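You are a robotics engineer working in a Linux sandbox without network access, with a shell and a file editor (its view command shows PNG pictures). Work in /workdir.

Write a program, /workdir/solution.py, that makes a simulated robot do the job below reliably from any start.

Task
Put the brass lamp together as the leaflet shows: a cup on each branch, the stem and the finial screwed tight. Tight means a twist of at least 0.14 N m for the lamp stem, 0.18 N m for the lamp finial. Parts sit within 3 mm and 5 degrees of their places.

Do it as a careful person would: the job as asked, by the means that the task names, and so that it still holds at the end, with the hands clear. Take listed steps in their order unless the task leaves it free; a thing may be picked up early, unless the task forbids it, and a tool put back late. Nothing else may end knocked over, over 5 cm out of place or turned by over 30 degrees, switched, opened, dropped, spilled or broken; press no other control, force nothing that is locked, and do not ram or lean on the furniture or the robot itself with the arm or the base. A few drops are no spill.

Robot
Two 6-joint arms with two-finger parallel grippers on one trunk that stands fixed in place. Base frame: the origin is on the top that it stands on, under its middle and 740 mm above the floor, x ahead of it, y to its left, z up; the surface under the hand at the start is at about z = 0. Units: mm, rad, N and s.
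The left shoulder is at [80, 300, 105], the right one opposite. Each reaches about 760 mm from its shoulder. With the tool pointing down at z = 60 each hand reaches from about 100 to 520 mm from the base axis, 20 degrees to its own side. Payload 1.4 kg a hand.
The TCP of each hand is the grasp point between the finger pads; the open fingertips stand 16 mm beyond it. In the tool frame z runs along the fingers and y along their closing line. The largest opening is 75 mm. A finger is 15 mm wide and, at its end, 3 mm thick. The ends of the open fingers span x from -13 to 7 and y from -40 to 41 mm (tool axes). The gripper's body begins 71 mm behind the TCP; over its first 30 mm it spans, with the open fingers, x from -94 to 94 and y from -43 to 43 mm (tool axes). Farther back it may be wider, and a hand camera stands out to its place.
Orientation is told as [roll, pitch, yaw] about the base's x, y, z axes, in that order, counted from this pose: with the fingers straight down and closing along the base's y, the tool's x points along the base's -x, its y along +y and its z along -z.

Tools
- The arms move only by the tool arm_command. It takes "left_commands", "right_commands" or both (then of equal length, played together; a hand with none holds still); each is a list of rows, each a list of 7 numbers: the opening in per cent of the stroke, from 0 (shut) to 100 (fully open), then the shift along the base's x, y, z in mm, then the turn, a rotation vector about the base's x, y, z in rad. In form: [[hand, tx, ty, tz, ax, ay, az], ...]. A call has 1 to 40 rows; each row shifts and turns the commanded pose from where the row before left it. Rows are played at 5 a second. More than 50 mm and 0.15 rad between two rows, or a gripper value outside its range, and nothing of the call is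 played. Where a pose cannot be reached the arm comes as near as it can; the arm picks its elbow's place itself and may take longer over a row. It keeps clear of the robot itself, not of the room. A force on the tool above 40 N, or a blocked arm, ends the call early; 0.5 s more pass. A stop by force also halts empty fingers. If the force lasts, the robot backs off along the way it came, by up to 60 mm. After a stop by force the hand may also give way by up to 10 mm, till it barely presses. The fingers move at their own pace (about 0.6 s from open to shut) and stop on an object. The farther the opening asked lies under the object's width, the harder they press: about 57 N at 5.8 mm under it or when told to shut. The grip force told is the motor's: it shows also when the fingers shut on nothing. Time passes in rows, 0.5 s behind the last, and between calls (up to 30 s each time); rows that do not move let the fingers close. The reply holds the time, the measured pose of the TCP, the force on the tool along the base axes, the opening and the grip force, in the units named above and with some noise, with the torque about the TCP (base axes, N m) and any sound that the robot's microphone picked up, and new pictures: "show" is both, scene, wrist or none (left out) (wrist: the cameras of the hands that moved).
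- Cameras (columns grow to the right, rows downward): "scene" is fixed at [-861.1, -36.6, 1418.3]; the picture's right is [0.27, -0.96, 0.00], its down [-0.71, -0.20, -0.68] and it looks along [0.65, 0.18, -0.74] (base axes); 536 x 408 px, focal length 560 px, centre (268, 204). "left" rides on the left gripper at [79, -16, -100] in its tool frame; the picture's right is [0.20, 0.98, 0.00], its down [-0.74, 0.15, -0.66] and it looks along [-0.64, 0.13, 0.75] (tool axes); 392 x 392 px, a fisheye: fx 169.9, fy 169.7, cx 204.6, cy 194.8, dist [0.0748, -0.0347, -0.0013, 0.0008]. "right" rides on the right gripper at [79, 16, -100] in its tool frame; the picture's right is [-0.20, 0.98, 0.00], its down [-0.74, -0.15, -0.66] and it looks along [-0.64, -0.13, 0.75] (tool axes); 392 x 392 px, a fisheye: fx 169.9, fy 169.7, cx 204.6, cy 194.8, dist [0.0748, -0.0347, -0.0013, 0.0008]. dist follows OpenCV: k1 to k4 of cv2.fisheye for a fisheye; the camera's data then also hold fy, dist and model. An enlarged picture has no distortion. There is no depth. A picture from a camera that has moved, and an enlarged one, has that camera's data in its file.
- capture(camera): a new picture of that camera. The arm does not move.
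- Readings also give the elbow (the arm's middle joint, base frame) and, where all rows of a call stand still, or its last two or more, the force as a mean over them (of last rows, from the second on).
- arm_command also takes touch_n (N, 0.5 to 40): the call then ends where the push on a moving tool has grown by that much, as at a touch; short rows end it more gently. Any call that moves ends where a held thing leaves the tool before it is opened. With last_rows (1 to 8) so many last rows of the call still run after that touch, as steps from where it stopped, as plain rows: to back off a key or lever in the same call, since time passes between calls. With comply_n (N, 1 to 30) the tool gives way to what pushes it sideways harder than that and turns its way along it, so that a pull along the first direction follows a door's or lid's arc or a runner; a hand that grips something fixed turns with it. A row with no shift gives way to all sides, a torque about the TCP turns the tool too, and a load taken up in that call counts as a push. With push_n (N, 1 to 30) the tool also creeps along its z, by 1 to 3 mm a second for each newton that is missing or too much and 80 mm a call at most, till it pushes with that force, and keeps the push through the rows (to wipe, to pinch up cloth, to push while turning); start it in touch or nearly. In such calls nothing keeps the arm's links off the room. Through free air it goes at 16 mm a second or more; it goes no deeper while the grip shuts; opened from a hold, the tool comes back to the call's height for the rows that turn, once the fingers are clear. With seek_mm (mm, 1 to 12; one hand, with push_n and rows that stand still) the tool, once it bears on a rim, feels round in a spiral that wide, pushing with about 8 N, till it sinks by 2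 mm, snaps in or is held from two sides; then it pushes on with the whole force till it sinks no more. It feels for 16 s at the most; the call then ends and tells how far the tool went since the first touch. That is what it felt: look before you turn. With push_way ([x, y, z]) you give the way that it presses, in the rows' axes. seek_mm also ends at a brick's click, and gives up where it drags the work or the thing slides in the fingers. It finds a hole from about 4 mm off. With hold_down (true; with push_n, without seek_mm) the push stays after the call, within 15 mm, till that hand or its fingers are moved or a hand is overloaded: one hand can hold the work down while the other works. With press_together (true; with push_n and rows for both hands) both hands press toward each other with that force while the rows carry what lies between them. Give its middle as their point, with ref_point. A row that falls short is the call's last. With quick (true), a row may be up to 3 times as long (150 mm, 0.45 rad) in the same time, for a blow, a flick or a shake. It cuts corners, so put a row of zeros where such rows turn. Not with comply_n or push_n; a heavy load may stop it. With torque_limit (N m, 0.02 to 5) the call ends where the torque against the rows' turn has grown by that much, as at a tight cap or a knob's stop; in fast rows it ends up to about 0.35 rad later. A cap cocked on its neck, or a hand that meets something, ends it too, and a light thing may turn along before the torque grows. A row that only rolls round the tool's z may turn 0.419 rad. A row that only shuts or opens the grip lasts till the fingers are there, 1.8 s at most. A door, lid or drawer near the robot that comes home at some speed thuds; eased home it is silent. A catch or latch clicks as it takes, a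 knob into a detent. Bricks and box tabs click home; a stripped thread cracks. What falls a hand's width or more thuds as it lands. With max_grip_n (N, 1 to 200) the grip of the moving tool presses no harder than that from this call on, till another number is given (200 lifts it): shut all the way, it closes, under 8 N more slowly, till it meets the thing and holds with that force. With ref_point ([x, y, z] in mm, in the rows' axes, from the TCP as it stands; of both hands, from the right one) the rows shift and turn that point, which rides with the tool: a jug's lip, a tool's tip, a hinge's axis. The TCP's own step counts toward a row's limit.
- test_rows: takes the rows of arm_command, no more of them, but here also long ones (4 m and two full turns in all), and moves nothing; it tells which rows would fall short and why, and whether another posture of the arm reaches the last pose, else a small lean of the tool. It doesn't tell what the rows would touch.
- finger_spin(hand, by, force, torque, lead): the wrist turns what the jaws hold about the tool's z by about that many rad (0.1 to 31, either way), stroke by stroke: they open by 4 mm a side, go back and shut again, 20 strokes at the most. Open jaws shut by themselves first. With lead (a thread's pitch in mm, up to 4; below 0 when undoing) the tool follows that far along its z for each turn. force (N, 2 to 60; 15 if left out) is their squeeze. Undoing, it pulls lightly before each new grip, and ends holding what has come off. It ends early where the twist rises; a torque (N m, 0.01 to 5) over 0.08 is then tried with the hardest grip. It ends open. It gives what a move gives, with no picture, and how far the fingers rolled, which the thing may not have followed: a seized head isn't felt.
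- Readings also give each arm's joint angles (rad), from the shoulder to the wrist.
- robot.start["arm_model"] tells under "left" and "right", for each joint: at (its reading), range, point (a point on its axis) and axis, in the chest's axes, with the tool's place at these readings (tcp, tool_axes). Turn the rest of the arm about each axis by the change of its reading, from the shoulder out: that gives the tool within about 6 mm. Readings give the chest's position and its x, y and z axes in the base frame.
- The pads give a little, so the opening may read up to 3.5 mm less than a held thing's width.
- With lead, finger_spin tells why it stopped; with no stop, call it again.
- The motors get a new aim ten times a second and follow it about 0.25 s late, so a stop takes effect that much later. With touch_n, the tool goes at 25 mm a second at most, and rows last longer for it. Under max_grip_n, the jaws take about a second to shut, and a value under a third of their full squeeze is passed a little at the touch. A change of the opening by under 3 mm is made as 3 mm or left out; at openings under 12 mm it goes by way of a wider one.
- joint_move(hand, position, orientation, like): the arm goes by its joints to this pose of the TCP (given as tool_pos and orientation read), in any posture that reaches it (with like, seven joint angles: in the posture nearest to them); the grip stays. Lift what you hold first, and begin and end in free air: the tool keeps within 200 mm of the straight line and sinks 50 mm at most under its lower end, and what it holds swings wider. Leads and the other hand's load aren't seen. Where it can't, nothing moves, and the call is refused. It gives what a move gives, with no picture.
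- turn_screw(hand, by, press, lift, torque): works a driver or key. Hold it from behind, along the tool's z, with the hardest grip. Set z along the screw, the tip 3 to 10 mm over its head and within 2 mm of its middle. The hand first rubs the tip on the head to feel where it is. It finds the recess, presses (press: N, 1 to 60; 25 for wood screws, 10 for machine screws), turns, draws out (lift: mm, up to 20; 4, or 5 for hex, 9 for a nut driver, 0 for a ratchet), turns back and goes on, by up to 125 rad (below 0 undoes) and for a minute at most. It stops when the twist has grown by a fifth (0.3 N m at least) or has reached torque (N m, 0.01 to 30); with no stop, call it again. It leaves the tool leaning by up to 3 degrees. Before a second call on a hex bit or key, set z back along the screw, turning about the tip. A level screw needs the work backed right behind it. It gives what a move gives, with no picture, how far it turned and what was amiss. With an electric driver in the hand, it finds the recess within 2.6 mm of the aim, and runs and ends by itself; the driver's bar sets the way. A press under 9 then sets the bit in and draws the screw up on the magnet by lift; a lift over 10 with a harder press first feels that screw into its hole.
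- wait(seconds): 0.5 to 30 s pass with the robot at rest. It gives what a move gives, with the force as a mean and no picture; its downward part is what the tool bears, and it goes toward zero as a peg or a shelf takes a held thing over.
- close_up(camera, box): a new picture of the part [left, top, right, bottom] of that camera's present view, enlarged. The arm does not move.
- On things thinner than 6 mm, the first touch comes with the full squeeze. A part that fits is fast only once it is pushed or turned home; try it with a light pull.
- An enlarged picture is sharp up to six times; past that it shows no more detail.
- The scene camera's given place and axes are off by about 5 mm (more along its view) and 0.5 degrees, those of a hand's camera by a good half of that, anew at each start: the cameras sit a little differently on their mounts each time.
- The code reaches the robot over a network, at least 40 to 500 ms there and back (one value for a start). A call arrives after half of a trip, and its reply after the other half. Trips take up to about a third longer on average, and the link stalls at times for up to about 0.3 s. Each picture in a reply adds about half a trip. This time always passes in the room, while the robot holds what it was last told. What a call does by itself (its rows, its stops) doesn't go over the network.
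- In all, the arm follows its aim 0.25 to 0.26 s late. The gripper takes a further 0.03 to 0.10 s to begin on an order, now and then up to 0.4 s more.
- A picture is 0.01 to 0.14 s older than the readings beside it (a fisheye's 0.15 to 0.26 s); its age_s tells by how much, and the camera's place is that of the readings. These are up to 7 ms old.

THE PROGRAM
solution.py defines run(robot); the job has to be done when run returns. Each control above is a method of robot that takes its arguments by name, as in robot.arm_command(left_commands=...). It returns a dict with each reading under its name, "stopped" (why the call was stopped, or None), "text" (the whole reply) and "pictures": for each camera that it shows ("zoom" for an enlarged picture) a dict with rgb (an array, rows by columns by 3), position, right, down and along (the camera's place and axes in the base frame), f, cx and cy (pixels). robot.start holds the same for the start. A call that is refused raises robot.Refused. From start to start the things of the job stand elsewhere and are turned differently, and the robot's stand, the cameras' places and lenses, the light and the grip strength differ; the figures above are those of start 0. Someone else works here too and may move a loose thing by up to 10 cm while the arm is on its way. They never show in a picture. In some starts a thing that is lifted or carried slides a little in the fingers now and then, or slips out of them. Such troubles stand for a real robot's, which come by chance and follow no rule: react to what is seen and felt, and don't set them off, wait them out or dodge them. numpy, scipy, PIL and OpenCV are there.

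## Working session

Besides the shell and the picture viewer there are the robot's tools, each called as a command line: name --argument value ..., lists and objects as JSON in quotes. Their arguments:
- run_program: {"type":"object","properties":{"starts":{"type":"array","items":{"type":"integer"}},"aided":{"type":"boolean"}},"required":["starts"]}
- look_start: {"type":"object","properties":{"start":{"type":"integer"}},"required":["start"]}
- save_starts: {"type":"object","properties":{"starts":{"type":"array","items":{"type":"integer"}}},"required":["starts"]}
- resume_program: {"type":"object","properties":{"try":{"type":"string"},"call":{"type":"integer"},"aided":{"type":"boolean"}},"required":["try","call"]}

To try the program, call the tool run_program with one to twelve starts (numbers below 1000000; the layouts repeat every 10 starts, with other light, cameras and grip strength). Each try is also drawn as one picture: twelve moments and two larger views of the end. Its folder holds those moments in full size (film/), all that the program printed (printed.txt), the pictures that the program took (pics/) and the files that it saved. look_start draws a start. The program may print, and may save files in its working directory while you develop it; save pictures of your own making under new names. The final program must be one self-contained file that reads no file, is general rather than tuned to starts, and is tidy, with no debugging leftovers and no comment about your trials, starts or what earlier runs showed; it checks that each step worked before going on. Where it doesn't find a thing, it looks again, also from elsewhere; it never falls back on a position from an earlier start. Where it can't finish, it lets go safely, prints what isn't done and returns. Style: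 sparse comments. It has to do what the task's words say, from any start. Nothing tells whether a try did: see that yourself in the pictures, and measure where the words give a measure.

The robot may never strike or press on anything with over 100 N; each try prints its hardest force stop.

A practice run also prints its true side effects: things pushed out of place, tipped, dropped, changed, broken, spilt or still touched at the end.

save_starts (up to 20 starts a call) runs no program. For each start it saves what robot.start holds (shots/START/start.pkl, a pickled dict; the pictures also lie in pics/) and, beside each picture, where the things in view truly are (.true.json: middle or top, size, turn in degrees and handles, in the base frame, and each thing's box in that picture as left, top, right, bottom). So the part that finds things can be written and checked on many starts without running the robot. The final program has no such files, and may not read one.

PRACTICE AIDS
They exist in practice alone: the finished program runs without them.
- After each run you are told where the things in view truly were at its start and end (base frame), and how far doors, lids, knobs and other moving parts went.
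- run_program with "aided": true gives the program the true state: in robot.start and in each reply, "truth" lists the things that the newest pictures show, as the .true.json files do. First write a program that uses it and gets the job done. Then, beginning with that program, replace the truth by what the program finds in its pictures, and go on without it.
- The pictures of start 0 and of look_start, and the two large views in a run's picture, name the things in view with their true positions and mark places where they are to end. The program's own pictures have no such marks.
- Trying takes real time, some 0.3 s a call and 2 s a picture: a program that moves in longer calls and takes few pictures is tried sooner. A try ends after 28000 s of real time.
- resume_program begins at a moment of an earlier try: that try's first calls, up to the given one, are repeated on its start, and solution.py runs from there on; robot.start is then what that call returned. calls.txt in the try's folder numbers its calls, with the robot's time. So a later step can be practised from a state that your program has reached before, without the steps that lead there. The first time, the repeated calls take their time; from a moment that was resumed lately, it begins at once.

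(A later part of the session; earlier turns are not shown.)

```bash
cd /workdir; cat src/a_geom.py src/b_parts.py src/f_arm.py
```

```text
"""Assembles the brass lamp: branches, cups, stem, drip dish, spacer, bowl, finial."""
import cv2
import numpy as np
from scipy.optimize import least_squares, linear_sum_assignment
from scipy.spatial import ConvexHull, cKDTree
from scipy.spatial.distance import cdist
from scipy.spatial.transform import Rotation

DEG = np.pi / 180
EX, EY, EZ = np.eye(3)


# ---------------------------------------------------------------- poses

def rot(vector):
    return cv2.Rodrigues(np.asarray(vector, float))[0]


def rotvec(matrix):
    return Rotation.from_matrix(matrix[:3, :3]).as_rotvec()


def rx(a):
    c, s = np.cos(a), np.sin(a)
    return np.array([[1, 0, 0], [0, c, -s], [0, s, c]])


def ry(a):
    c, s = np.cos(a), np.sin(a)
    return np.array([[c, 0, s], [0, 1, 0], [-s, 0, c]])


def rz(a):
    c, s = np.cos(a), np.sin(a)
    return np.array([[c, -s, 0], [s, c, 0], [0, 0, 1]])


def pose(R=None, p=(0, 0, 0)):
    T = np.eye(4)
    if R is not None:
        T[:3, :3] = R
    T[:3, 3] = p
    return T


def shift(x=0., y=0., z=0.):
    return pose(None, (x, y, z))


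def inv(T):
    return pose(T[:3, :3].T, -T[:3, :3].T @ T[:3, 3])


def apply(T, points):
    return np.asarray(points, float) @ T[:3, :3].T + T[:3, 3]


def twist(d):
    return pose(rot(d[3:]), d[:3])


def untwist(T):
    return np.r_[T[:3, 3], rotvec(T)]


def skew(v):
    return np.array([[0, -v[2], v[1]], [v[2], 0, -v[0]], [-v[1], v[0], 0]])


def adjoint(T):
    R = T[:3, :3]
    return np.block([[R, skew(T[:3, 3]) @ R], [np.zeros((3, 3)), R]])


def spread(mm, degrees):
    """Covariance of a twist."""
    return np.diag(np.r_[np.broadcast_to(mm, 3), np.broadcast_to(degrees, 3) * DEG] ** 2)


def norm(v):
    return np.linalg.norm(v, axis=-1)


def unit(v):
    v = np.asarray(v, float)
    return v / np.maximum(norm(v), 1e-9)[..., None]


def wrap(a):
    return (a + np.pi) % (2 * np.pi) - np.pi


def angle(a, b):
    return np.arctan2(norm(np.cross(a, b)), np.dot(a, b))


def swing(a, b):
    """The least rotation that takes direction a to b."""
    return rot(unit(np.cross(a, b)) * angle(a, b))


def heading(v):
    return np.arctan2(v[1], v[0])


# ---------------------------------------------------------------- shapes

SHARP = np.cos(32 * DEG)


class Lathe:
    """A turned solid; the profile (r, z) runs up its outside."""

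    def __init__(self, profile, at=(0, 0, 0), step=2.):
        self.profile, self.at = np.array(profile, float), np.array(at, float)
        a, b = self.profile[:-1], self.profile[1:]
        self.normals = unit((b - a)[:, ::-1] * [1, -1])
        edges, flanks = [], []
        closed = np.allclose(a[0], b[-1])
        for k in range(0 if closed else 1, len(a)):
            r, z = a[k]
            if r > .5:
                t = np.linspace(0, 2 * np.pi, max(16, int(step ** -1 * 2 * np.pi * np.ceil(r - .3))), endpoint=False)
                out = np.c_[np.cos(t), np.sin(t), 0 * t]
                faces = [out * n[0] + EZ * n[1] for n in (self.normals[k - 1], self.normals[k])]
                edges.append(np.stack([out * r + EZ * z + self.at, np.cross(EZ, out), *faces], 1))
        for k in np.flatnonzero(np.abs(self.normals[:, 0]) > .05):
            n = max(1, int(round(norm(b[k] - a[k]) / step)))
            flanks += [np.r_[a[k] + (b[k] - a[k]) * (i + .5) / n, self.normals[k]] for i in range(n)]
        self.edges, self.flanks = np.concatenate(edges), np.array(flanks)

    def outline(self, eye):
        """Points and normals where the line of sight grazes the flanks."""
        e = eye - self.at
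        r, z, nr, nz = np.tile(self.flanks, (2, 1)).T
        c = (r - nz * (e[2] - z) / nr) / max(np.hypot(e[0], e[1]), 1e-6)
        t = heading(e) + np.arccos(np.clip(c, -1, 1)) * np.repeat([1, -1], len(self.flanks))
        points = np.c_[r * np.cos(t), r * np.sin(t), z] + self.at
        return points, np.c_[nr * np.cos(t), nr * np.sin(t), nz], np.abs(c) < 1

    def hides(self, eye, points):
        e, d = eye - self.at, points - eye
        (r0, z0), (r1, z1) = self.profile[:-1].T, self.profile[1:].T
        flat = np.abs(z1 - z0) < 1e-3
        dz = np.where(np.abs(d[:, 2:]) < 1e-9, 1e-9, d[:, 2:])
        A, B, C = (d[:, :2] ** 2).sum(1)[:, None], (d[:, :2] @ e[:2])[:, None], e[:2] @ e[:2]
        t = (z0[flat] - e[2]) / dz
        rr = A * t * t + 2 * B * t + C
        hit = ((t > 0) & (t < 1) & ((rr - r0[flat] ** 2) * (rr - r1[flat] ** 2) < 0)).any(1)
        r0, z0, r1, z1 = r0[~flat], z0[~flat], r1[~flat], z1[~flat]
        k = (r1 - r0) / (z1 - z0)
        u, v = r0 + k * (e[2] - z0), k * dz
        a, b, c = A - v * v + 1e-12, B - u * v, C - u * u
        disc = b * b - a * c
        root = np.sqrt(np.maximum(disc, 0))
        for t in ((-b - root) / a, (-b + root) / a):
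            z = e[2] + t * dz
            hit |= ((disc > 0) & (t > 0) & (t < 1) & ((z - z0) * (z - z1) < 0)).any(1)
        return hit

    def triangles(self):
        t = np.linspace(0, 2 * np.pi, 21)
        r, z = self.profile.T[:, :, None]
        grid = np.stack([r * np.cos(t), r * np.sin(t), z + 0 * t], -1) + self.at
        a, b, c, d = grid[:-1, :-1], grid[:-1, 1:], grid[1:, 1:], grid[1:, :-1]
        return np.concatenate([np.stack(f, -2).reshape(-1, 3, 3) for f in ((a, b, c), (a, c, d))])


class Block:
    """A solid with flat faces, given as convex pieces; loops are the outlines of its side faces."""

    def __init__(self, pieces, loops=(), width=0., T=np.eye(4), step=2.):
        faces, edges = [], []
        for piece in pieces:
            piece = np.array(piece, float)
            if piece.shape[1] == 2:
                piece = np.array([(x, y, z) for x, z in piece for y in (-width / 2, width / 2)])
            hull = ConvexHull(piece := apply(T, piece))
            for corners, plane in zip(piece[hull.simplices], hull.equations):
                turn = np.cross(corners[1] - corners[0], corners[2] - corners[0]) @ plane[:3]
                faces.append(corners if turn > 0 else corners[::-1])
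        for loop, w in loops:
            a = np.array([(x, 0, z) for x, z in loop], float)
            along = np.roll(a, -1, 0) - a
            normals = np.cross(EY, unit(along))
            for k in range(len(a)):
                lines = [(a[k] + side * w / 2 * EY, along[k], normals[k], side * EY) for side in (-1, 1)]
                lines.append((a[k] - w / 2 * EY, w * EY, normals[k - 1], normals[k]))
                for start, run, n1, n2 in lines:
                    n = max(1, int(round(norm(run) / step)))
                    edges += [(start + run * (i + .5) / n, unit(run), n1, n2) for i in range(n)]
        self.faces = np.array(faces)
        self.edges = np.array(edges).reshape(-1, 4, 3) @ T[:3, :3].T
        self.edges[:, 0] += T[:3, 3]

    def hides(self, eye, points):
        f = self.faces - eye
        n = np.cross(f[:, 1] - f[:, 0], f[:, 2] - f[:, 0])
        offset = (n * f[:, 0]).sum(1)
        f, n, offset = f[offset < 0], n[offset < 0], offset[offset < 0]
        d = points - eye
        hit = d @ n.T < offset
        for k in range(3):
            hit &= d @ np.cross(f[:, k], f[:, k - 2]).T <= 0
        return hit.any(1)

    def triangles(self):
        return self.faces


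class Shape:
    def __init__(self, *solids):
        self.solids = solids
        self.edges = np.concatenate([s.edges for s in solids])
        self.faces = np.concatenate([s.triangles() for s in solids])
        corners = self.faces.reshape(-1, 3)
        self.hull = corners[ConvexHull(corners).vertices]
        self.middle = (corners.min(0) + corners.max(0)) / 2
        self.radius = norm(corners - self.middle).max()

    def surface(self, gap):
        """Points on the surface, about gap apart."""
        a, b, c = self.faces.transpose(1, 0, 2)
        counts = np.ceil(np.max([norm(b - a), norm(c - b), norm(a - c)], 0) / gap * 1.5 + 1e-6).astype(int)
        points = []
        for n in np.unique(counts):
            weights = np.array([(i, j, n - i - j) for i in range(n + 1) for j in range(n + 1 - i)]) / n
            points.append((weights @ self.faces[counts == n]).reshape(-1, 3))
        points = np.vstack(points)
        points = points[np.argsort(-norm(points - self.middle))]
        return points[np.unique(np.round(points / gap), axis=0, return_index=True)[1]]

    def hides(self, eye, points):
        hit = np.zeros(len(points), bool)
        d = unit(points - eye)
        near = np.flatnonzero(norm(np.cross(d, self.middle - eye)) < self.radius)
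        for solid in self.solids:
            near = near[~hit[near]]
            hit[near] = solid.hides(eye, points[near])
        return hit

    def candidates(self, eye):
        """Edge points, the normals of their sight planes, outward directions, use and contour flags."""
        p, t, n1, n2 = self.edges.transpose(1, 0, 2)
        v = eye - p
        front1, front2 = (n1 * v).sum(1) > 0, (n2 * v).sum(1) > 0
        m, out = unit(np.cross(v, t)), unit(n1 + n2)
        m *= np.where((m * out).sum(1) < 0, -1, 1)[:, None]
        contour = front1 != front2
        rows = [(p, m, out, contour | (front1 & front2 & ((n1 * n2).sum(1) < SHARP)), contour)]
        for solid in self.solids:
            if isinstance(solid, Lathe):
                p, n, ok = solid.outline(eye)
                rows.append((p, n, n, ok, ok))
        return [np.concatenate(column) for column in zip(*rows)]
# ---------------------------------------------------------------- the parts (mm; z up as assembled)

def box(x0, x1, z0, z1):
    return [(x0, z0), (x1, z0), (x1, z1), (x0, z1)]


DIM = dict(
    foot=[(0, 0), (66, 0), (66, 4.9), (60, 4.9), (60.5, 9), (56.8, 14.5), (39, 24.2), (25, 33), (15.1, 45), (11.5, 54.5),
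          (18.9, 58.8), (18.9, 62.8), (12.1, 67), (12.1, 83), (44, 83), (44, 87), (16, 87), (16, 109), (3.55, 109),
          (3.55, 117.9), (2.8, 119), (0, 119)],
    socket=[30, 9.82, 6, 7.25, 3.3, 87, 106.55],
    tab=[(-4.9, 0), (4.9, 0), (6.85, 3.3), (6.85, 41.9), (0, 51.9), (-6.85, 41.9), (-6.85, 3.3)],
    lower=[(6.85, 31.7), (17.3, 35.1), (21.2, 35.6), (25.5, 34.4), (28.2, 32), (40.2, 14.1), (44.3, 10.6), (50.9, 8.2),
           (68.3, 8.2), (73.8, 10.6), (77.8, 14.7), (80, 19.8), (80, 35)],
    upper=[(6.85, 39.4), (15.8, 42.5), (21.6, 43.1), (28.9, 41.2), (34.1, 36.6), (46, 19), (48.3, 17.1), (52, 15.5),
           (66.8, 15.5), (70.3, 17.2), (71.8, 19), (72.6, 21), (72.6, 35)],
    thick=[5.6],
    peg=[(0, 35), (11, 35), (11, 37.1), (3.55, 37.1), (3.55, 46), (2, 49.2), (0, 49.2)],
    pegx=[76.3],
    cup=[(0, 14), (4, 14), (4, 0), (11.9, 0), (11.9, 2.9), (7.9, 7), (7.8, 10.1), (18.4, 17.6), (21.6, 22.5), (22.75, 28),
         (22.75, 31.9), (20.15, 31.9), (20.15, 23.9), (13, 20), (0, 18)],
    dish=[(4.5, 0), (22, 0), (29.2, 1.8), (29.25, 10), (26.65, 10), (25.1, 7), (12.1, 7), (11.1, 10), (4.5, 10), (4.5, 0)],
    spacer=[(4.45, 0), (9, 0), (13.5, 2), (16.5, 5.5), (17.8, 11), (16.5, 16.5), (13.5, 20), (9, 22), (4.45, 22), (4.45, 0)],
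    bowl=[(4.45, 0), (20, 0), (39, 5), (47.9, 13.2), (47.9, 16.1), (45.35, 16.1), (41, 10.5), (33, 7), (11, 4), (11, 22.1),
          (4.45, 22.1), (4.45, 0)],
    stem=[(0, 14), (4, 14), (4, 1.5), (5.5, 0), (16, 0), (16, 12.1), (9, 19.1), (14.5, 34.2), (14.5, 52.4), (7.8, 66.6),
          (13.9, 72.6), (13.9, 75.7), (3.5, 75.7), (3.5, 137.5), (2.7, 138.8), (0, 138.8)],
    can=[(0, 0), (28.5, 0), (28.5, 192), (26, 195), (0, 195)],
    finial=[(0, 12), (4, 12), (4, 1.5), (5.5, 0), (13, 0), (13, 14), (8.1, 17.7), (6.9, 22), (12.2, 30), (10.6, 38), (.5, 58), (0, 58)],
)


def build(name, D=DIM):
    if name == 'foot':
        x, a, b, c, d, z0, z1 = D['socket']
        solids = [Lathe(D['foot'], step=3.)]
        for k in range(5):
            T = pose(rz(k * 72 * DEG)) @ pose(rx(90 * DEG), (x, 0, (z0 + z1) / 2))
            walls = [box(-a, -c, -b, b), box(c, a, -b, b), box(-c, c, -b, -d), box(-c, c, d, b)]
            solids.append(Block(walls, [(box(-a, a, -b, b), z1 - z0), (box(-c, c, -d, d)[::-1], z1 - z0)], z1 - z0, T))
        return Shape(*solids)
    if name == 'branch':
        tab, lower, upper, w = [list(map(tuple, D[k])) for k in ('tab', 'lower', 'upper')] + [D['thick'][0]]
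        bar = [[lower[k], lower[k + 1], upper[k + 1], upper[k]] for k in range(len(lower) - 1)]
        loop = tab[:3] + lower + upper[::-1] + tab[3:]
        return Shape(Block([tab] + bar, [(loop, w)], w), Lathe(D['peg'], (D['pegx'][0], 0, 0), 1.5))
    if name == 'rack':
        bars = [(box(-105, 105, 0, 6), 110, 0), (box(-100, 100, 6, 14), 16, 31)]
        bars += [(box(x - 9, x + 9, 6, 26), 24, -32) for x in range(-84, 85, 42)]
        return Shape(*[Block([side], [(side, w)], w, shift(y=y), 4.) for side, w, y in bars])
    return Shape(Lathe(D[name]))


SHAPES = {name: build(name) for name in ('foot', 'branch', 'cup', 'dish', 'spacer', 'bowl', 'stem', 'finial', 'rack', 'can')}


def resting(kind, down, weight):
    """The pose of a part on the table, on the face of its hull that lies this way from its centre of weight."""
    hull = SHAPES[kind].hull
    faces = ConvexHull(hull).equations
    normal = faces[np.argmax(faces[:, :3] @ down / -(faces[:, :3] @ weight + faces[:, 3])), :3]
    if kind != 'branch':
        normal = np.array([np.hypot(*normal[:2]), 0, normal[2]])
    R = swing(normal, -EZ) if normal[2] < .99 else rx(np.pi)
    return pose(R, np.r_[-(R @ SHAPES[kind].middle)[:2], -(hull @ R[2]).min()])


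# how each part may lie about; the first way is upright
RESTS = {kind: [resting(kind, down, np.array(weight)) for down in downs] for kind, weight, downs in (
    ('foot', (0, 0, 30), [-EZ]), ('branch', (36, 0, 25), [-EZ, EY, -EY]), ('cup', (0, 0, 17), [-EZ, EZ, EX]),
    ('dish', (0, 0, 4), [-EZ, EZ]), ('spacer', (0, 0, 11), [-EZ, EX]), ('bowl', (0, 0, 8), [-EZ, EZ]),
    ('stem', (0, 0, 40), [-EZ, EX]), ('finial', (0, 0, 20), [-EZ, EX]),
    ('rack', (0, 0, 4), [-EZ]), ('can', (0, 0, 99), [-EZ]))}
MASS = dict(branch=.05, cup=.12, dish=.12, spacer=.12, bowl=.28, stem=.37, finial=.13)
LEAN = np.array([150., 0, 266])
LEAFLET = Shape(Block([[(0, 0), (150, 266), (170, 0)]], width=420))
# ---------------------------------------------------------------- an arm

WANDER = np.array([.07, .06, .06, .1, .1, .1]) * DEG


class Arm:
    """Readings, commands and the errors between the read and the true pose of one arm."""

    def __init__(self, robot, belief, side):
        self.robot, self.belief, self.side = robot, belief, side
        self.told_base = shift(60, 300 * SIDES[side], 105)
        self.base = Frame(belief, None, self.told_base, spread((10, 5, 4), (.5, .7, .4)))
        self.errors = np.zeros(18)
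        self.errors[9:11] = .5 * DEG
        sizes = np.r_[.4, .6, .6, 3.5, 2, 2.5, 0, .25, .2, .3, .35, .2] * DEG
        self.index = belief.add(self, np.diag(np.r_[sizes, WANDER] ** 2))
        self.q, self.held, self.load, self.calibrated = None, None, 0., False
        self.note(robot.start)
        self.aim, self.opening = self.read.copy(), self.width
        self.view = View(robot.start['pictures'][side])
        self.mount = inv(self.read) @ self.view.T
        self.camera = Frame(belief, self, self.mount, spread(2.5, .4))

    def nudge(self, d):
        self.errors += d

    def weight(self, frames):
        """The torque of the hand's weight and its load about each joint (N m)."""
        mass = np.array([-44, 0, -90, 1.]) + self.load * np.array([0, 0, 0, 1])
        lever = frames[..., 6:, :3, :] @ mass - mass[3] * frames[..., :6, :3, 3]
        axes = np.stack([frames[..., k, :3, axis] for k, axis in enumerate(AXES)], -2)
        return (np.cross(lever, [0, 0, -.01]) * axes).sum(-1)

    def loosen(self, factor):
        part = slice(self.index.stop - 6, self.index.stop)
        self.belief.P[part, part] += factor * np.diag(WANDER ** 2)

    def offsets(self, q):
        e = self.errors
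        return e[:6] + e[6:12] * self.weight(chain(self.told_base, q)) + e[12:]

    def frames(self, q):
        """The true frames of the links at the joint readings q."""
        return chain(self.base.T, q + self.offsets(q))

    def joints(self, T):
        """The joint readings at which the tool truly has the pose T."""
        true = solve(self.base.T, T)
        return true - self.offsets(true - self.errors[:6])

    @property
    def T(self):
        return self.frames(self.q)[6]

    def jacobian(self):
        frames = self.frames(self.q)
        axes = np.array([frames[k, :3, axis] for k, axis in enumerate(AXES)])
        screws = np.c_[np.cross(frames[:6, :3, 3], axes), axes].T
        J = self.base.jacobian()
        J[:, self.index] = np.c_[screws, screws * self.weight(frames), screws]
        return J

    def balls(self, q, opening):
        """The hand and the links as balls, for any array of joint readings."""
        frames = self.frames(q)
        hand = moved(frames[..., 6, :, :], hand_balls(opening, self.mount[:3, 3]))
        return np.concatenate([hand] + [moved(frames[..., k, :, :], b) for k, b in LIMBS.items()], -2)

    def set_read(self, T):
        q = solve(self.told_base, T)
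        if np.isnan(q).any():
            return
        if self.q is not None:
            travel = np.abs(q - self.q)
            keep = np.exp(-travel / .3 - norm(travel) / 2)
            P, part = self.belief.P, slice(self.index.stop - 6, self.index.stop)
            self.errors[12:] *= keep
            P[part] *= keep[:, None]
            P[:, part] *= keep
            P[part, part] += np.diag(WANDER ** 2 * (1 - keep ** 2))
        self.read, self.q = T, q

    def note(self, reply):
        reading = {key[len(self.side) + 1:]: value for key, value in reply.items() if key.startswith(self.side + '_')}
        self.set_read(pose(Rotation.from_euler('xyz', reading['orientation']).as_matrix() @ DOWN, reading['tool_pos']))
        self.width, self.squeeze = reading['grip_width'], reading['gripper_force']
        self.force = np.array(reading.get('mean force', reading['contact_force']))
        self.torque = np.array(reading['wrist_torque'])

    def play(self, poses, rest=0, trust=.5, **options):
        """Commands the read poses, a row each; tells why the call was stopped, if it was."""
        poses = list(poses) or [self.aim]
        poses += poses[-1:] * rest
        for first in range(0, len(poses), 40):
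            rows, last = [], self.aim
            for T in poses[first:first + 40]:
                step = np.r_[T[:3, 3] - last[:3, 3], rotvec(T[:3, :3] @ last[:3, :3].T)]
                rows.append([float(np.clip(100 * self.opening / STROKE, 0, 100))] + step.tolist())
                last = T
            self.reply = self.robot.arm_command(**{self.side + '_commands': rows}, **options)
            self.note(self.reply)
            self.aim = last
            if self.reply['stopped']:
                self.aim = self.read.copy()
                return self.reply['stopped']
        lag = untwist(inv(self.aim) @ self.read)
        self.aim = self.aim @ twist(lag * trust * np.repeat([1, .5], 3))

    def follow(self, path, mm=40., rad=.12, **options):
        """Runs through joint readings along straight joint moves, easing in and out."""
        path = np.vstack([solve(self.told_base, self.aim), path])
        if np.isnan(path[0]).any():
            path[0] = self.q
        dense = densify(path, .01)
        T = chain(self.told_base, dense)[:, 6]
        turn = norm(Rotation.from_matrix(T[1:, :3, :3] @ T[:-1, :3, :3].transpose(0, 2, 1)).as_rotvec())
        cost = np.max([norm(np.diff(T[:, :3, 3], axis=0)) / mm, turn / rad, np.abs(np.diff(dense, axis=0)).max(1) / .15], 0)
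        length = np.r_[0, np.cumsum(cost + 1e-9)]
        ramp = np.arange(1, int(length[-1]) + 3.)
        pace = np.minimum(1, .4 * np.minimum(ramp, ramp[::-1]))
        while pace.sum() < length[-1]:
            pace = np.insert(pace, len(pace) // 2, 1.)
        marks = np.cumsum(pace) / pace.sum() * length[-1]
        q = np.array([np.interp(marks, length, column) for column in dense.T]).T
        return self.play(chain(self.told_base, q)[:, 6], **options)

    def glide(self, *goals, mm=8., rad=.05, **options):
        """Moves the tool along straight lines through true poses."""
        q = self.joints(np.array(goals))
        if leeway(q).min() < -.02:
            return 'out of reach'
        poses = [self.aim]
        for goal in chain(self.told_base, q)[:, 6]:
            start = poses[-1]
            d = untwist(inv(start) @ goal)
            n = int(np.ceil(max(norm(d[:3]) / mm, norm(d[3:]) / rad, 1e-3)))
            poses += [start @ twist(d * k / n) for k in range(1, n + 1)]
        return self.play(poses[1:], **options)

    def grip(self, opening, **options):
        self.opening = opening
        return self.play([], trust=0, **options)

    def hold(self, thing):
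        self.held, self.load, self.held_width = thing, MASS[thing.kind] if thing else 0., self.width

    def still_holds(self):
        return self.width > max(1.5, .4 * self.held_width)


def densify(path, step):
    counts = np.ceil(np.abs(np.diff(path, axis=0)).max(1) / step + 1e-9).astype(int)
    return np.vstack([path[:1]] + [np.linspace(a, b, n + 1)[1:] for a, b, n in zip(path, path[1:], counts)])
```

```bash
cd /workdir; cat src/d_body.py src/e_belief.py src/g_world.py src/h_moves.py
```

```text
# ---------------------------------------------------------------- the robot's build

SIDES = {'left': 1, 'right': -1}
DOWN = np.diag([-1., 1., -1.])
LOW = np.array([-2.583, -1.536, .26, -1.536, .33, -2.059])
HIGH = np.array([2.583, 2.059, 3.054, 1.536, 2.81, 2.059])
AXES = (2, 1, 1, 1, 0, 2)
ZEROS = np.array([0, 0, 1, 1, 1, 0]) * np.pi / 2
LINKS = np.array([(0, 0, 0), (20, 0, 0), (0, 0, 264), (245, 0, 60), (0, 0, -74), (0, 0, 0)])
TOOL = pose(DOWN, (-44, 0, -166.3))
STROKE = 75.


def chain(base, q):
    """The frames of the six links and the tool, for any array of joint angles."""
    q = np.asarray(q, float) - ZEROS
    c, s, T, frames = np.cos(q), np.sin(q), base, []
    for k, axis in enumerate(AXES):
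        step = np.zeros(q.shape[:-1] + (4, 4))
        i, j = (axis + 1) % 3, (axis + 2) % 3
        step[..., axis, axis] = step[..., 3, 3] = 1
        step[..., i, i] = step[..., j, j] = c[..., k]
        step[..., j, i], step[..., i, j], step[..., :3, 3] = s[..., k], -s[..., k], LINKS[k]
        frames.append(T := T @ step)
    return np.stack(frames + [T @ TOOL], -3)


def solve(base, T):
    """Joint angles for any array of tool poses; nan where out of reach."""
    W = inv(base) @ T @ inv(TOOL)
    x, y, z = np.moveaxis(W[..., :3, 3], -1, 0)
    turn = np.arctan2(y, x)
    c, s = np.cos(turn)[..., None], np.sin(turn)[..., None]
    ahead, aside = c * W[..., 0, :3] + s * W[..., 1, :3], c * W[..., 1, :3] - s * W[..., 0, :3]
    pitch = np.arctan2(ahead[..., 2], W[..., 2, 2])
    u, v = np.hypot(x, y) - 20 + 74 * np.sin(pitch), z + 74 * np.cos(pitch)
    forearm = np.hypot(245, 60)
    k = (u * u + v * v - 264 ** 2 - forearm ** 2) / (2 * 264 * forearm)
    bend = np.arccos(np.where(np.abs(k) < 1, k, np.nan))
    q1 = np.arctan2(u, v) - np.arctan2(forearm * np.sin(bend), 264 + forearm * k)
    q2 = bend + np.arctan2(60, 245)
    return np.stack([turn, q1, q2, pitch + np.pi - q1 - q2, np.arccos(np.clip(aside[..., 2], -1, 1)),
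                     np.arctan2(aside[..., 0], aside[..., 1])], -1)


def leeway(q):
    """How far the joints are from their stops."""
    return np.nan_to_num(np.minimum(q - LOW, HIGH - q).min(-1), nan=-9)


def beads(a, b, radius, gap=None):
    """A row of balls (x, y, z, radius) from a to b."""
    n = int(np.ceil(norm(np.subtract(b, a)) / (gap or radius))) + 1
    return np.c_[np.linspace(a, b, n), np.full(n, radius)]


def finger_balls():
    rows = []
    for z in (14.5, 12, 9, 5.5, 1.5, -3, -8, -14, -21, -29, -38, -50):
        r = np.interp(z, (-52, -10, 16), (10.5, 3.3, 1.5))
        back = np.interp(z, (-50, -40, -28, -10, 16), (-92, -53, -37, -20, 2.5))
        y = .04 * (16 - z) + r
        rows.append(beads((7.3 - r, y, z), (min(back + r, 7.3 - r), y, z), r, 1.5 * r + .5))
    return np.vstack(rows)


FINGER = finger_balls()
PALM = np.vstack([beads((-84, y, -71), (-2, y, -71), 12, 14) for y in (-30, -15, 0, 15, 30)]
                 + [beads((-44, 0, -100), (-44, 0, -165), 32, 22), beads((-80, -10, -92), (-80, 10, -92), 16)])
LIMBS = {0: beads((0, 0, -90), (12, 0, 0), 45, 30),
         1: np.vstack([beads((0, 0, 50), (0, 0, 220), 35, 28), beads((0, -14, 264), (0, 14, 264), 44)]),
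         2: np.vstack([beads((20, 0, 55), (190, 0, 60), 34, 28), beads((245, -10, 60), (245, 10, 60), 38)]),
         3: np.vstack([beads((50, 0, -74), (66, 0, -74), 37), beads((20, 0, -25), (50, 0, -45), 30)])}
MAST = np.vstack([beads((0, 0, 10), (-5, 0, 50), 56), beads((-5, 0, 85), (-155, 0, 560), 30, 24), beads((-155, 0, 560), (-155, 0, 720), 40)])


def hand_balls(opening, eye):
    """The fingers, the palm and the camera on its stalk, in the tool's frame."""
    finger = FINGER + [0, opening / 2, 0, 0]
    stalk = np.array([-10, 0, -114, 8]) + np.arange(9)[:, None] / 8 * np.r_[eye + [16, 0, 107], 0]
    stalk[-1, 3] = 17
    return np.vstack([finger, finger * [1, -1, 1, 1], PALM, stalk])


def moved(T, balls):
    """Balls carried by any array of poses."""
    centres = balls[:, :3] @ np.swapaxes(T[..., :3, :3], -1, -2) + T[..., None, :3, 3]
    return np.concatenate([centres, np.broadcast_to(balls[:, 3:], centres.shape[:-1] + (1,))], -1)


class Balls:
    """Balls as something that blocks the view."""

    def __init__(self, balls):
        self.balls = balls

    def hides(self, eye, points):
        c, d = self.balls[:, :3] - eye, points - eye
        length = norm(d)[:, None]
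        along = np.clip(unit(d) @ c.T, 0, length)
        miss = (c * c).sum(1) - 2 * along * (unit(d) @ c.T) + along ** 2
        return ((miss < self.balls[:, 3] ** 2) & (along < length) & (norm(c) > self.balls[:, 3] + 12)).any(1)
# ---------------------------------------------------------------- what is believed about poses

class Belief:
    """One Kalman filter over the poses of things, of the cameras and the arms' errors."""

    def __init__(self):
        self.P, self.members = np.zeros((0, 0)), []

    def add(self, member, cov):
        n = len(self.P)
        self.members.append(member)
        self.P = np.pad(self.P, (0, len(cov)))
        self.P[n:, n:] = cov
        return slice(n, len(self.P))

    def relative(self, a, b):
        """The pose of b in a (None: the table's frame) and its Jacobian."""
        if a is None:
            return b.T, adjoint(inv(b.T)) @ b.jacobian()
        return inv(a.T) @ b.T, adjoint(inv(b.T)) @ (b.jacobian() - a.jacobian())

    def expect(self, a, b):
        T, H = self.relative(a, b)
        return T, H @ self.P @ H.T

    def absorb(self, a, b, best, info, noise):
        """Takes in a fit whose most likely pose, under the expectation widened by noise, is best."""
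        total = np.zeros(len(self.P))
        for _ in range(3):
            T, H = self.relative(a, b)
            S = H @ self.P @ H.T + noise
            K = self.P @ H.T @ np.linalg.inv(S)
            step = K @ (untwist(inv(T) @ best) + H @ total) - total
            total += step
            for member in self.members:
                member.nudge(step[member.index])
        self.P -= K @ (S - np.linalg.inv(np.linalg.inv(S) + info)) @ K.T
        self.P = (self.P + self.P.T) / 2

    def measure(self, a, b, seen, info):
        noise = spread(.02, .02)
        T, S = self.expect(a, b)
        d = np.linalg.solve(np.linalg.inv(S + noise) + info, info @ untwist(inv(T) @ seen))
        self.absorb(a, b, T @ twist(d), info, noise)


class Frame:
    """An uncertain pose, fixed to a parent frame or to the table."""

    def __init__(self, belief, parent, local, cov):
        self.belief, self.parent, self.local = belief, parent, local
        self.index = belief.add(self, cov)

    @property
    def T(self):
        return self.parent.T @ self.local if self.parent else self.local

    def nudge(self, d):
        self.local = self.local @ twist(d)

    def jacobian(self):
        J = self.parent.jacobian() if self.parent else np.zeros((6, len(self.belief.P)))
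        J[:, self.index] += adjoint(self.T)
        return J

    def loosen(self, cov):
        self.belief.P[self.index, self.index] += cov

    def reset(self, parent, local, cov):
        self.parent, self.local = parent, local
        self.belief.P[self.index] = self.belief.P[:, self.index] = 0
        self.loosen(cov)

    def attach(self, parent, cov):
        """Stays where it is, but rides on parent from now on."""
        self.local, H = self.belief.relative(parent, self)
        self.parent, P = parent, self.belief.P
        P[self.index] = H @ P
        P[:, self.index] = P @ H.T
        self.loosen(cov)
# ---------------------------------------------------------------- the room

SURFACE = {kind: shape.surface(3. if shape.radius > 100 else 2.) for kind, shape in SHAPES.items()}
LEAFLET_POINTS = LEAFLET.surface(7.)
TREES = {kind: cKDTree(points) for kind, points in SURFACE.items()}
CARGO = {kind: np.pad(shape.surface(5.), ((0, 0), (0, 1))) for kind, shape in SHAPES.items()}


def about(shape, T, cov):
    """A covariance of moves about a shape's middle along the table's axes, as one of its twists."""
    A = adjoint(inv(T) @ shift(*apply(T, shape.middle)))
    return A @ cov @ A.T


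class Thing(Frame):
    def __init__(self, belief, kind, T, cov):
        super().__init__(belief, None, T, cov)
        self.kind, self.seat, self.seats = kind, None, {}
        self.propped, self.moves, self.trust = False, 0, 1.

    @property
    def shape(self):
        return SHAPES[self.kind]

    @property
    def middle(self):
        return apply(self.T, self.shape.middle)

    def freedom(self, mm, degrees):
        """The covariance of a small move; a thing on the table stays on it."""
        flat = not (self.parent or self.propped)
        return about(self.shape, self.T, spread(mm * np.array([1, 1, .02 ** flat]), degrees * np.array([.02 ** flat, .02 ** flat, 1])))


class World:
    def __init__(self, robot):
        self.robot, self.belief = robot, Belief()
        self.arms = {side: Arm(robot, self.belief, side) for side in SIDES}
        self.view = View(robot.start['pictures']['scene'])
        self.camera = Frame(self.belief, None, self.view.T, spread((5, 5, 9), .55))
        self.table = Frame(self.belief, None, np.eye(4), spread(0, 0))
        self.things, self.rng = [], np.random.default_rng(1)
        self.foot = self.leaflet = self.wall = self.edges = self.last_seen = None

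    @property
    def props(self):
        return [apply(self.leaflet.T, LEAFLET_POINTS)] if self.leaflet else []

    @property
    def planes(self):
        return [np.r_[-self.wall.T[:3, 0], self.wall.T[:3, 0] @ self.wall.T[:3, 3]]] if self.wall else []

    @property
    def focus(self):
        return self.foot.middle if self.foot else np.mean([t.middle for t in self.things] + [[350, 0, 60]], 0)

    def other(self, arm):
        return next(a for a in self.arms.values() if a is not arm)

    def forget(self, thing):
        """Drops a thing that is not where it was believed to be."""
        self.things.remove(thing)
        self.last_seen = thing.middle
        if thing.seat:
            thing.seat.part, thing.seat.done = None, False

    def margin(self, points):
        """How far points lie inside the table's edge."""
        return -(points[..., :2] @ self.edges[:, :2].T + self.edges[:, 2]).max(-1)

    def enlarge(self, arm, points, border=.12):
        """A close-up of these points from an arm's camera or (None) the scene's."""
        eye = arm or self
        box = eye.view.box_for(apply(inv(eye.camera.T), points), border)
        reply = self.robot.close_up(camera=arm.side if arm else 'scene', box=box.tolist())
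        view = View(reply['pictures']['zoom'])
        if arm:
            arm.set_read(view.T @ inv(arm.mount))
        return view

    def blockers(self, camera, thing):
        """What may stand between a camera and a thing."""
        back, eye = inv(camera.T), camera.T[:3, 3]
        ray = unit(thing.middle - eye)
        others = [(t.shape, back @ t.T) for t in self.things if t is not thing
                  and norm(np.cross(t.middle - eye, ray)) < t.shape.radius + thing.shape.radius]
        balls = np.vstack([arm.balls(arm.q, arm.width) for arm in self.arms.values()])
        near = norm(np.cross(balls[:, :3] - eye, ray)) < balls[:, 3] + thing.shape.radius
        return others + [(Balls(balls[near] + [0, 0, 0, .7]), back)]

    def study(self, arm, view, thing, least=.42):
        """Fits a thing in a picture and takes the fit in, if it is good."""
        camera = (arm or self).camera
        others = self.blockers(camera, thing)
        for again in (False, True):
            prior, cov = self.belief.expect(camera, thing)
            sight = np.r_[inv(prior)[:3, 3], 0, 0, 0]
            noise = spread(.12, .15) + np.outer(sight, sight) * (.003 if arm else .006) ** 2
            found = fit(view, thing.shape, prior, cov + noise, others)
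            d = untwist(inv(prior) @ found.T)
            found.surprise = np.sqrt(d @ np.linalg.solve(cov + noise, d))
            found.good = found.quality > least
            trace('study', self, arm, view, thing, prior, found)
            if again or not found.good or found.surprise < 3.5:
                break
            for mover in {arm, thing.parent} & set(self.arms.values()):
                mover.loosen(found.surprise ** 2 / 4)
            thing.loosen(thing.freedom(.1 * found.surprise, .15 * found.surprise))
        if found.good:
            self.belief.absorb(camera, thing, found.T, found.info, noise)
        return found

    def outline(self, arm, thing):
        """Points that enclose a thing, wherever it may be."""
        _, cov = self.belief.expect((arm or self).camera, thing)
        doubt = 2 * np.sqrt(np.diag(cov)[:3].max())
        hull = thing.shape.hull
        return apply(thing.T, hull + doubt * unit(hull - thing.shape.middle))

    def look(self, arm, *things, points=None):
        view = self.enlarge(arm, np.vstack([self.outline(arm, t) for t in things]) if points is None else points)
        return [self.study(arm, view, t).good for t in things]


class Space:
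    """Tells how far an arm, with what it holds, stays clear of the rest."""

    def __init__(self, world, arm, without=(), extra=()):
        self.arm, self.planes = arm, world.planes
        things = [t for t in world.things if t not in without and t is not arm.held]
        self.parts = cKDTree(np.vstack([apply(t.T, SURFACE[t.kind]) for t in things] + list(extra) + [[0, 0, -999]]))
        self.props = cKDTree(np.vstack(world.props + [[0, 0, -999]]))
        other = world.other(arm)
        self.balls = MAST if other in without else np.vstack([other.balls(other.q, other.width), MAST])

    def gap(self, balls, far=30.):
        """The clearance of any array of sets of balls, up to far."""
        centres, radii = balls[..., :3], balls[..., 3]
        gaps = np.minimum(centres[..., 2] - radii + 1.5, far)
        for plane in self.planes:
            gaps = np.minimum(gaps, centres @ plane[:3] + plane[3] - radii)
        for group in (radii < 6, radii >= 6):
            if group.any():
                reach = radii[group].max() + far
                for tree, doubt in ((self.parts, 0), (self.props, 4)):
                    d = tree.query(centres[group], distance_upper_bound=reach + doubt)[0]
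                    gaps[group] = np.minimum(gaps[group], d - radii[group] - doubt)
        flat = centres.reshape(-1, 3)
        low, high = flat.min(0) - 50 - far, flat.max(0) + 50 + far
        near = self.balls[((self.balls[:, :3] + self.balls[:, 3:] > low) & (self.balls[:, :3] - self.balls[:, 3:] < high)).all(1)]
        if len(near):
            d = cdist(flat, near[:, :3]) - near[:, 3]
            gaps = np.minimum(gaps, d.min(1).reshape(radii.shape) - radii - 8)
        return gaps.min(-1)

    def clearance(self, q, opening, cargo=None, far=30.):
        """The clearance at joint readings q; cargo are balls in the tool's frame."""
        arm, q = self.arm, np.atleast_2d(q)
        frames = arm.frames(q)
        hand = hand_balls(opening, arm.mount[:3, 3])
        balls = moved(frames[:, 6], hand if cargo is None else np.vstack([hand, cargo]))
        limbs = {k: moved(frames[:, k], b) for k, b in LIMBS.items()}
        gaps = self.gap(np.concatenate([balls, limbs[1], limbs[2], limbs[3]], 1), far)
        coarse = np.concatenate([balls[:, :2 * len(FINGER):7], balls[:, 2 * len(FINGER):len(hand)], balls[:, len(hand)::9]], 1)
        coarse = coarse[:, coarse[0, :, 3] < 30]
        own = np.concatenate([limbs[0], limbs[1], limbs[2][:, :-2]], 1)
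        d = norm(coarse[:, :, None, :3] - own[:, None, :, :3]) - coarse[:, :, None, 3] - own[:, None, :, 3]
        return np.minimum(gaps, 4 * (d.min((1, 2)) - 5))


def cargo_of(thing, grip):
    return moved(grip, CARGO[thing.kind])


def find_path(space, start, goal, opening, cargo, margin=14.):
    """A list of joint readings from start to goal that keeps clear, or None."""
    ends = np.array([start, goal])
    tight = np.minimum(space.clearance(ends, opening, cargo) - .5, margin)

    def height(q):
        balls = moved(space.arm.frames(q)[:, 6], hand_balls(opening, space.arm.mount[:3, 3]))
        return (balls[..., 2] - balls[..., 3]).min(1)

    low = height(ends) - 2

    def free(a, b):
        q = densify(np.array([a, b]), .035)
        away = np.abs(q[:, None] - ends).max(2)
        need = np.minimum((tight + 40 * np.maximum(away - .03, 0)).min(1), margin)
        if (height(q) < np.minimum((low + 170 * np.maximum(away - .12, 0)).min(1), 62)).any():
            return False
        return all((space.clearance(q[k::3], opening, cargo, margin) >= need[k::3]).all() for k in range(min(3, len(q))))

    def shorten(path):
        k = 0
        while k < len(path) - 2:
            far = next((j for j in range(len(path) - 1, k + 1, -1) if free(path[k], path[j])), k + 1)
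            path, k = path[:k + 1] + path[far:], k + 1
        return path

    if free(start, goal):
        return [start, goal]
    for back, up in ((.15, .1), (.3, .25), (.55, .45)):
        lifted = np.clip(ends + [0, -back, back - up, up * .5, 0, 0], LOW + .05, HIGH - .05)
        if free(start, lifted[0]) and free(lifted[1], goal) and free(*lifted):
            return shorten([start, *lifted, goal])
    rng = np.random.default_rng(0)
    trees = [[[start]], [[goal]]]
    for n in range(260):
        grown, other = trees[n % 2], trees[1 - n % 2]
        aim = ends[rng.integers(2)] + rng.normal(size=6) * [.5, .4, .4, .6, .5, .7] * rng.uniform(.2, 1.5) - [0, .2, 0, 0, 0, 0]
        aim = np.clip(aim, LOW + .05, HIGH - .05)
        branch = min(grown, key=lambda b: norm(b[-1] - aim))
        aim = branch[-1] + (aim - branch[-1]) * min(1, rng.uniform(.2, .8) / norm(aim - branch[-1]))
        if free(branch[-1], aim):
            grown.append(branch + [aim])
            mate = min(other, key=lambda b: norm(b[-1] - aim))
            if free(aim, mate[-1]):
                path = grown[-1] + mate[::-1]
                return shorten(path[::-1] if n % 2 else path)
# ---------------------------------------------------------------- moving about

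FOLDED = ((-.5, 1.75, 1.3, np.pi / 2, 0), (-.75, 1.9, 1.45, np.pi / 2, 0))


class Trouble(Exception):
    """A step did not work."""


class Replan(Exception):
    """Things are not as they were when the step was planned."""


def travel(world, arm, goal):
    """Takes the arm to the joint readings goal on a free path; a folded arm swings round high up."""
    cargo = cargo_of(arm.held, arm.held.local) if arm.held else None
    space, opening, path = Space(world, arm), max(arm.opening, arm.width), None
    folded = [min(norm(np.array(FOLDED) - q[1:])) < .15 for q in (arm.q, goal)]
    if any(folded) and abs(goal[0] - arm.q[0]) > .5:
        via = np.r_[goal[0], arm.q[1:]] if folded[0] else np.r_[arm.q[0], goal[1:]]
        if space.clearance(via, opening, cargo)[0] > 20:
            legs = [find_path(space, a, b, opening, cargo) for a, b in ((arm.q, via), (via, goal))]
            path = legs[0] + legs[1][1:] if all(legs) else None
    path = path or find_path(space, arm.q, goal, opening, cargo)
    if path is None:
        raise Trouble('no free path')
    stopped = arm.follow(path[1:], rest=1)
    if stopped:
        raise Trouble(stopped)


def viewpoints(world, arm, target, distance, margin, height):
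    """Joint readings from which the camera sees the target past the fingers."""
    rng, poses = world.rng, []
    for _ in range(200):
        R = rz(heading(target - arm.base.T[:3, 3]) + rng.normal() * .7) @ ry(-rng.uniform(0, 1.2)) @ rz(rng.uniform(-1.9, 1.9)) @ DOWN
        ray = unit([rng.uniform(-.4, .15), rng.uniform(-.3, .3), 1])
        poses.append(pose(R, target - R @ (arm.mount[:3, 3] + ray * rng.uniform(*distance))))
    q = arm.joints(np.array(poses))
    q = q[leeway(q) > .08]
    balls = arm.balls(q, arm.opening)[:, :2 * len(FINGER) + len(PALM) + 9]
    q = q[(balls[..., 2] - balls[..., 3]).min(1) > height]
    return q[Space(world, arm).clearance(q, arm.opening, far=margin + 5) > margin] if len(q) else q


def go_to_any(world, arm, choices):
    for q in choices[:4]:
        try:
            travel(world, arm, q)
            return True
        except Trouble:
            pass
    return False


def calibrate(world, arm):
    """Looks at the foot from varied postures to learn the arm's errors."""
    seen, good = [arm.q], 0
    for _ in range(16):
        q = viewpoints(world, arm, world.foot.middle, *(((200, 330), 45, 100) if good < 2 else ((170, 300), 25, 80)))
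        if len(q) and go_to_any(world, arm, q[np.argsort(.45 * norm(q - arm.q) - cdist(q, seen).min(1))]):
            seen.append(arm.q)
            good += world.look(arm, world.foot)[0]
        if good == 10:
            break
    if good < 4:
        raise Trouble('the hand camera does not see the foot')
    arm.calibrated = True


def park(world, arm, least=0.):
    """Folds an arm up where it is out of the way, swung round by at least least."""
    q = np.array([(a, *rest) for a in np.arange(-120, 121, 15) * DEG for rest in FOLDED])
    q = q[(Space(world, arm).clearance(q, arm.opening, far=45) > 40) & (np.abs(q[:, 0] - arm.q[0]) >= least)]
    balls = arm.balls(q, arm.opening)
    busy = np.array([world.focus, world.other(arm).base.T[:3, 3] / 3 + [150, 0, 0]])
    room = norm(balls[:, :, None, :2] - busy[:, :2]).min((1, 2))
    sights = world.focus + world.rng.normal(size=(60, 3)) * [70, 70, 40]
    cost = [Balls(b).hides(world.camera.T[:3, 3], sights).mean() for b in balls] - np.minimum(room, 300) / 200 + .3 * np.abs(q[:, 0])
    if len(q) and np.abs(arm.q - q[np.argmin(cost)]).max() > .1:
        go_to_any(world, arm, q[np.argsort(cost)])


def make_room(world, arm, *places):
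    """Parks the other arm if it is near these places."""
    other = world.other(arm)
    way = np.vstack([beads(arm.base.T[:3, 3], p, 50) for p in places])
    if cdist(other.balls(other.q, other.width)[:2 * len(FINGER) + len(PALM), :2], way[:, :2]).min() < 200:
        park(world, other)


def settle(arm, goal, tolerance=.5, tries=4):
    """Brings the tool to the true pose goal in short, slow steps."""
    for _ in range(tries):
        stopped = arm.glide(goal, mm=2.5, rad=.03, trust=.7)
        miss = norm(arm.T[:3, 3] - goal[:3, 3])
        if stopped or miss < tolerance:
            break
    return miss
```

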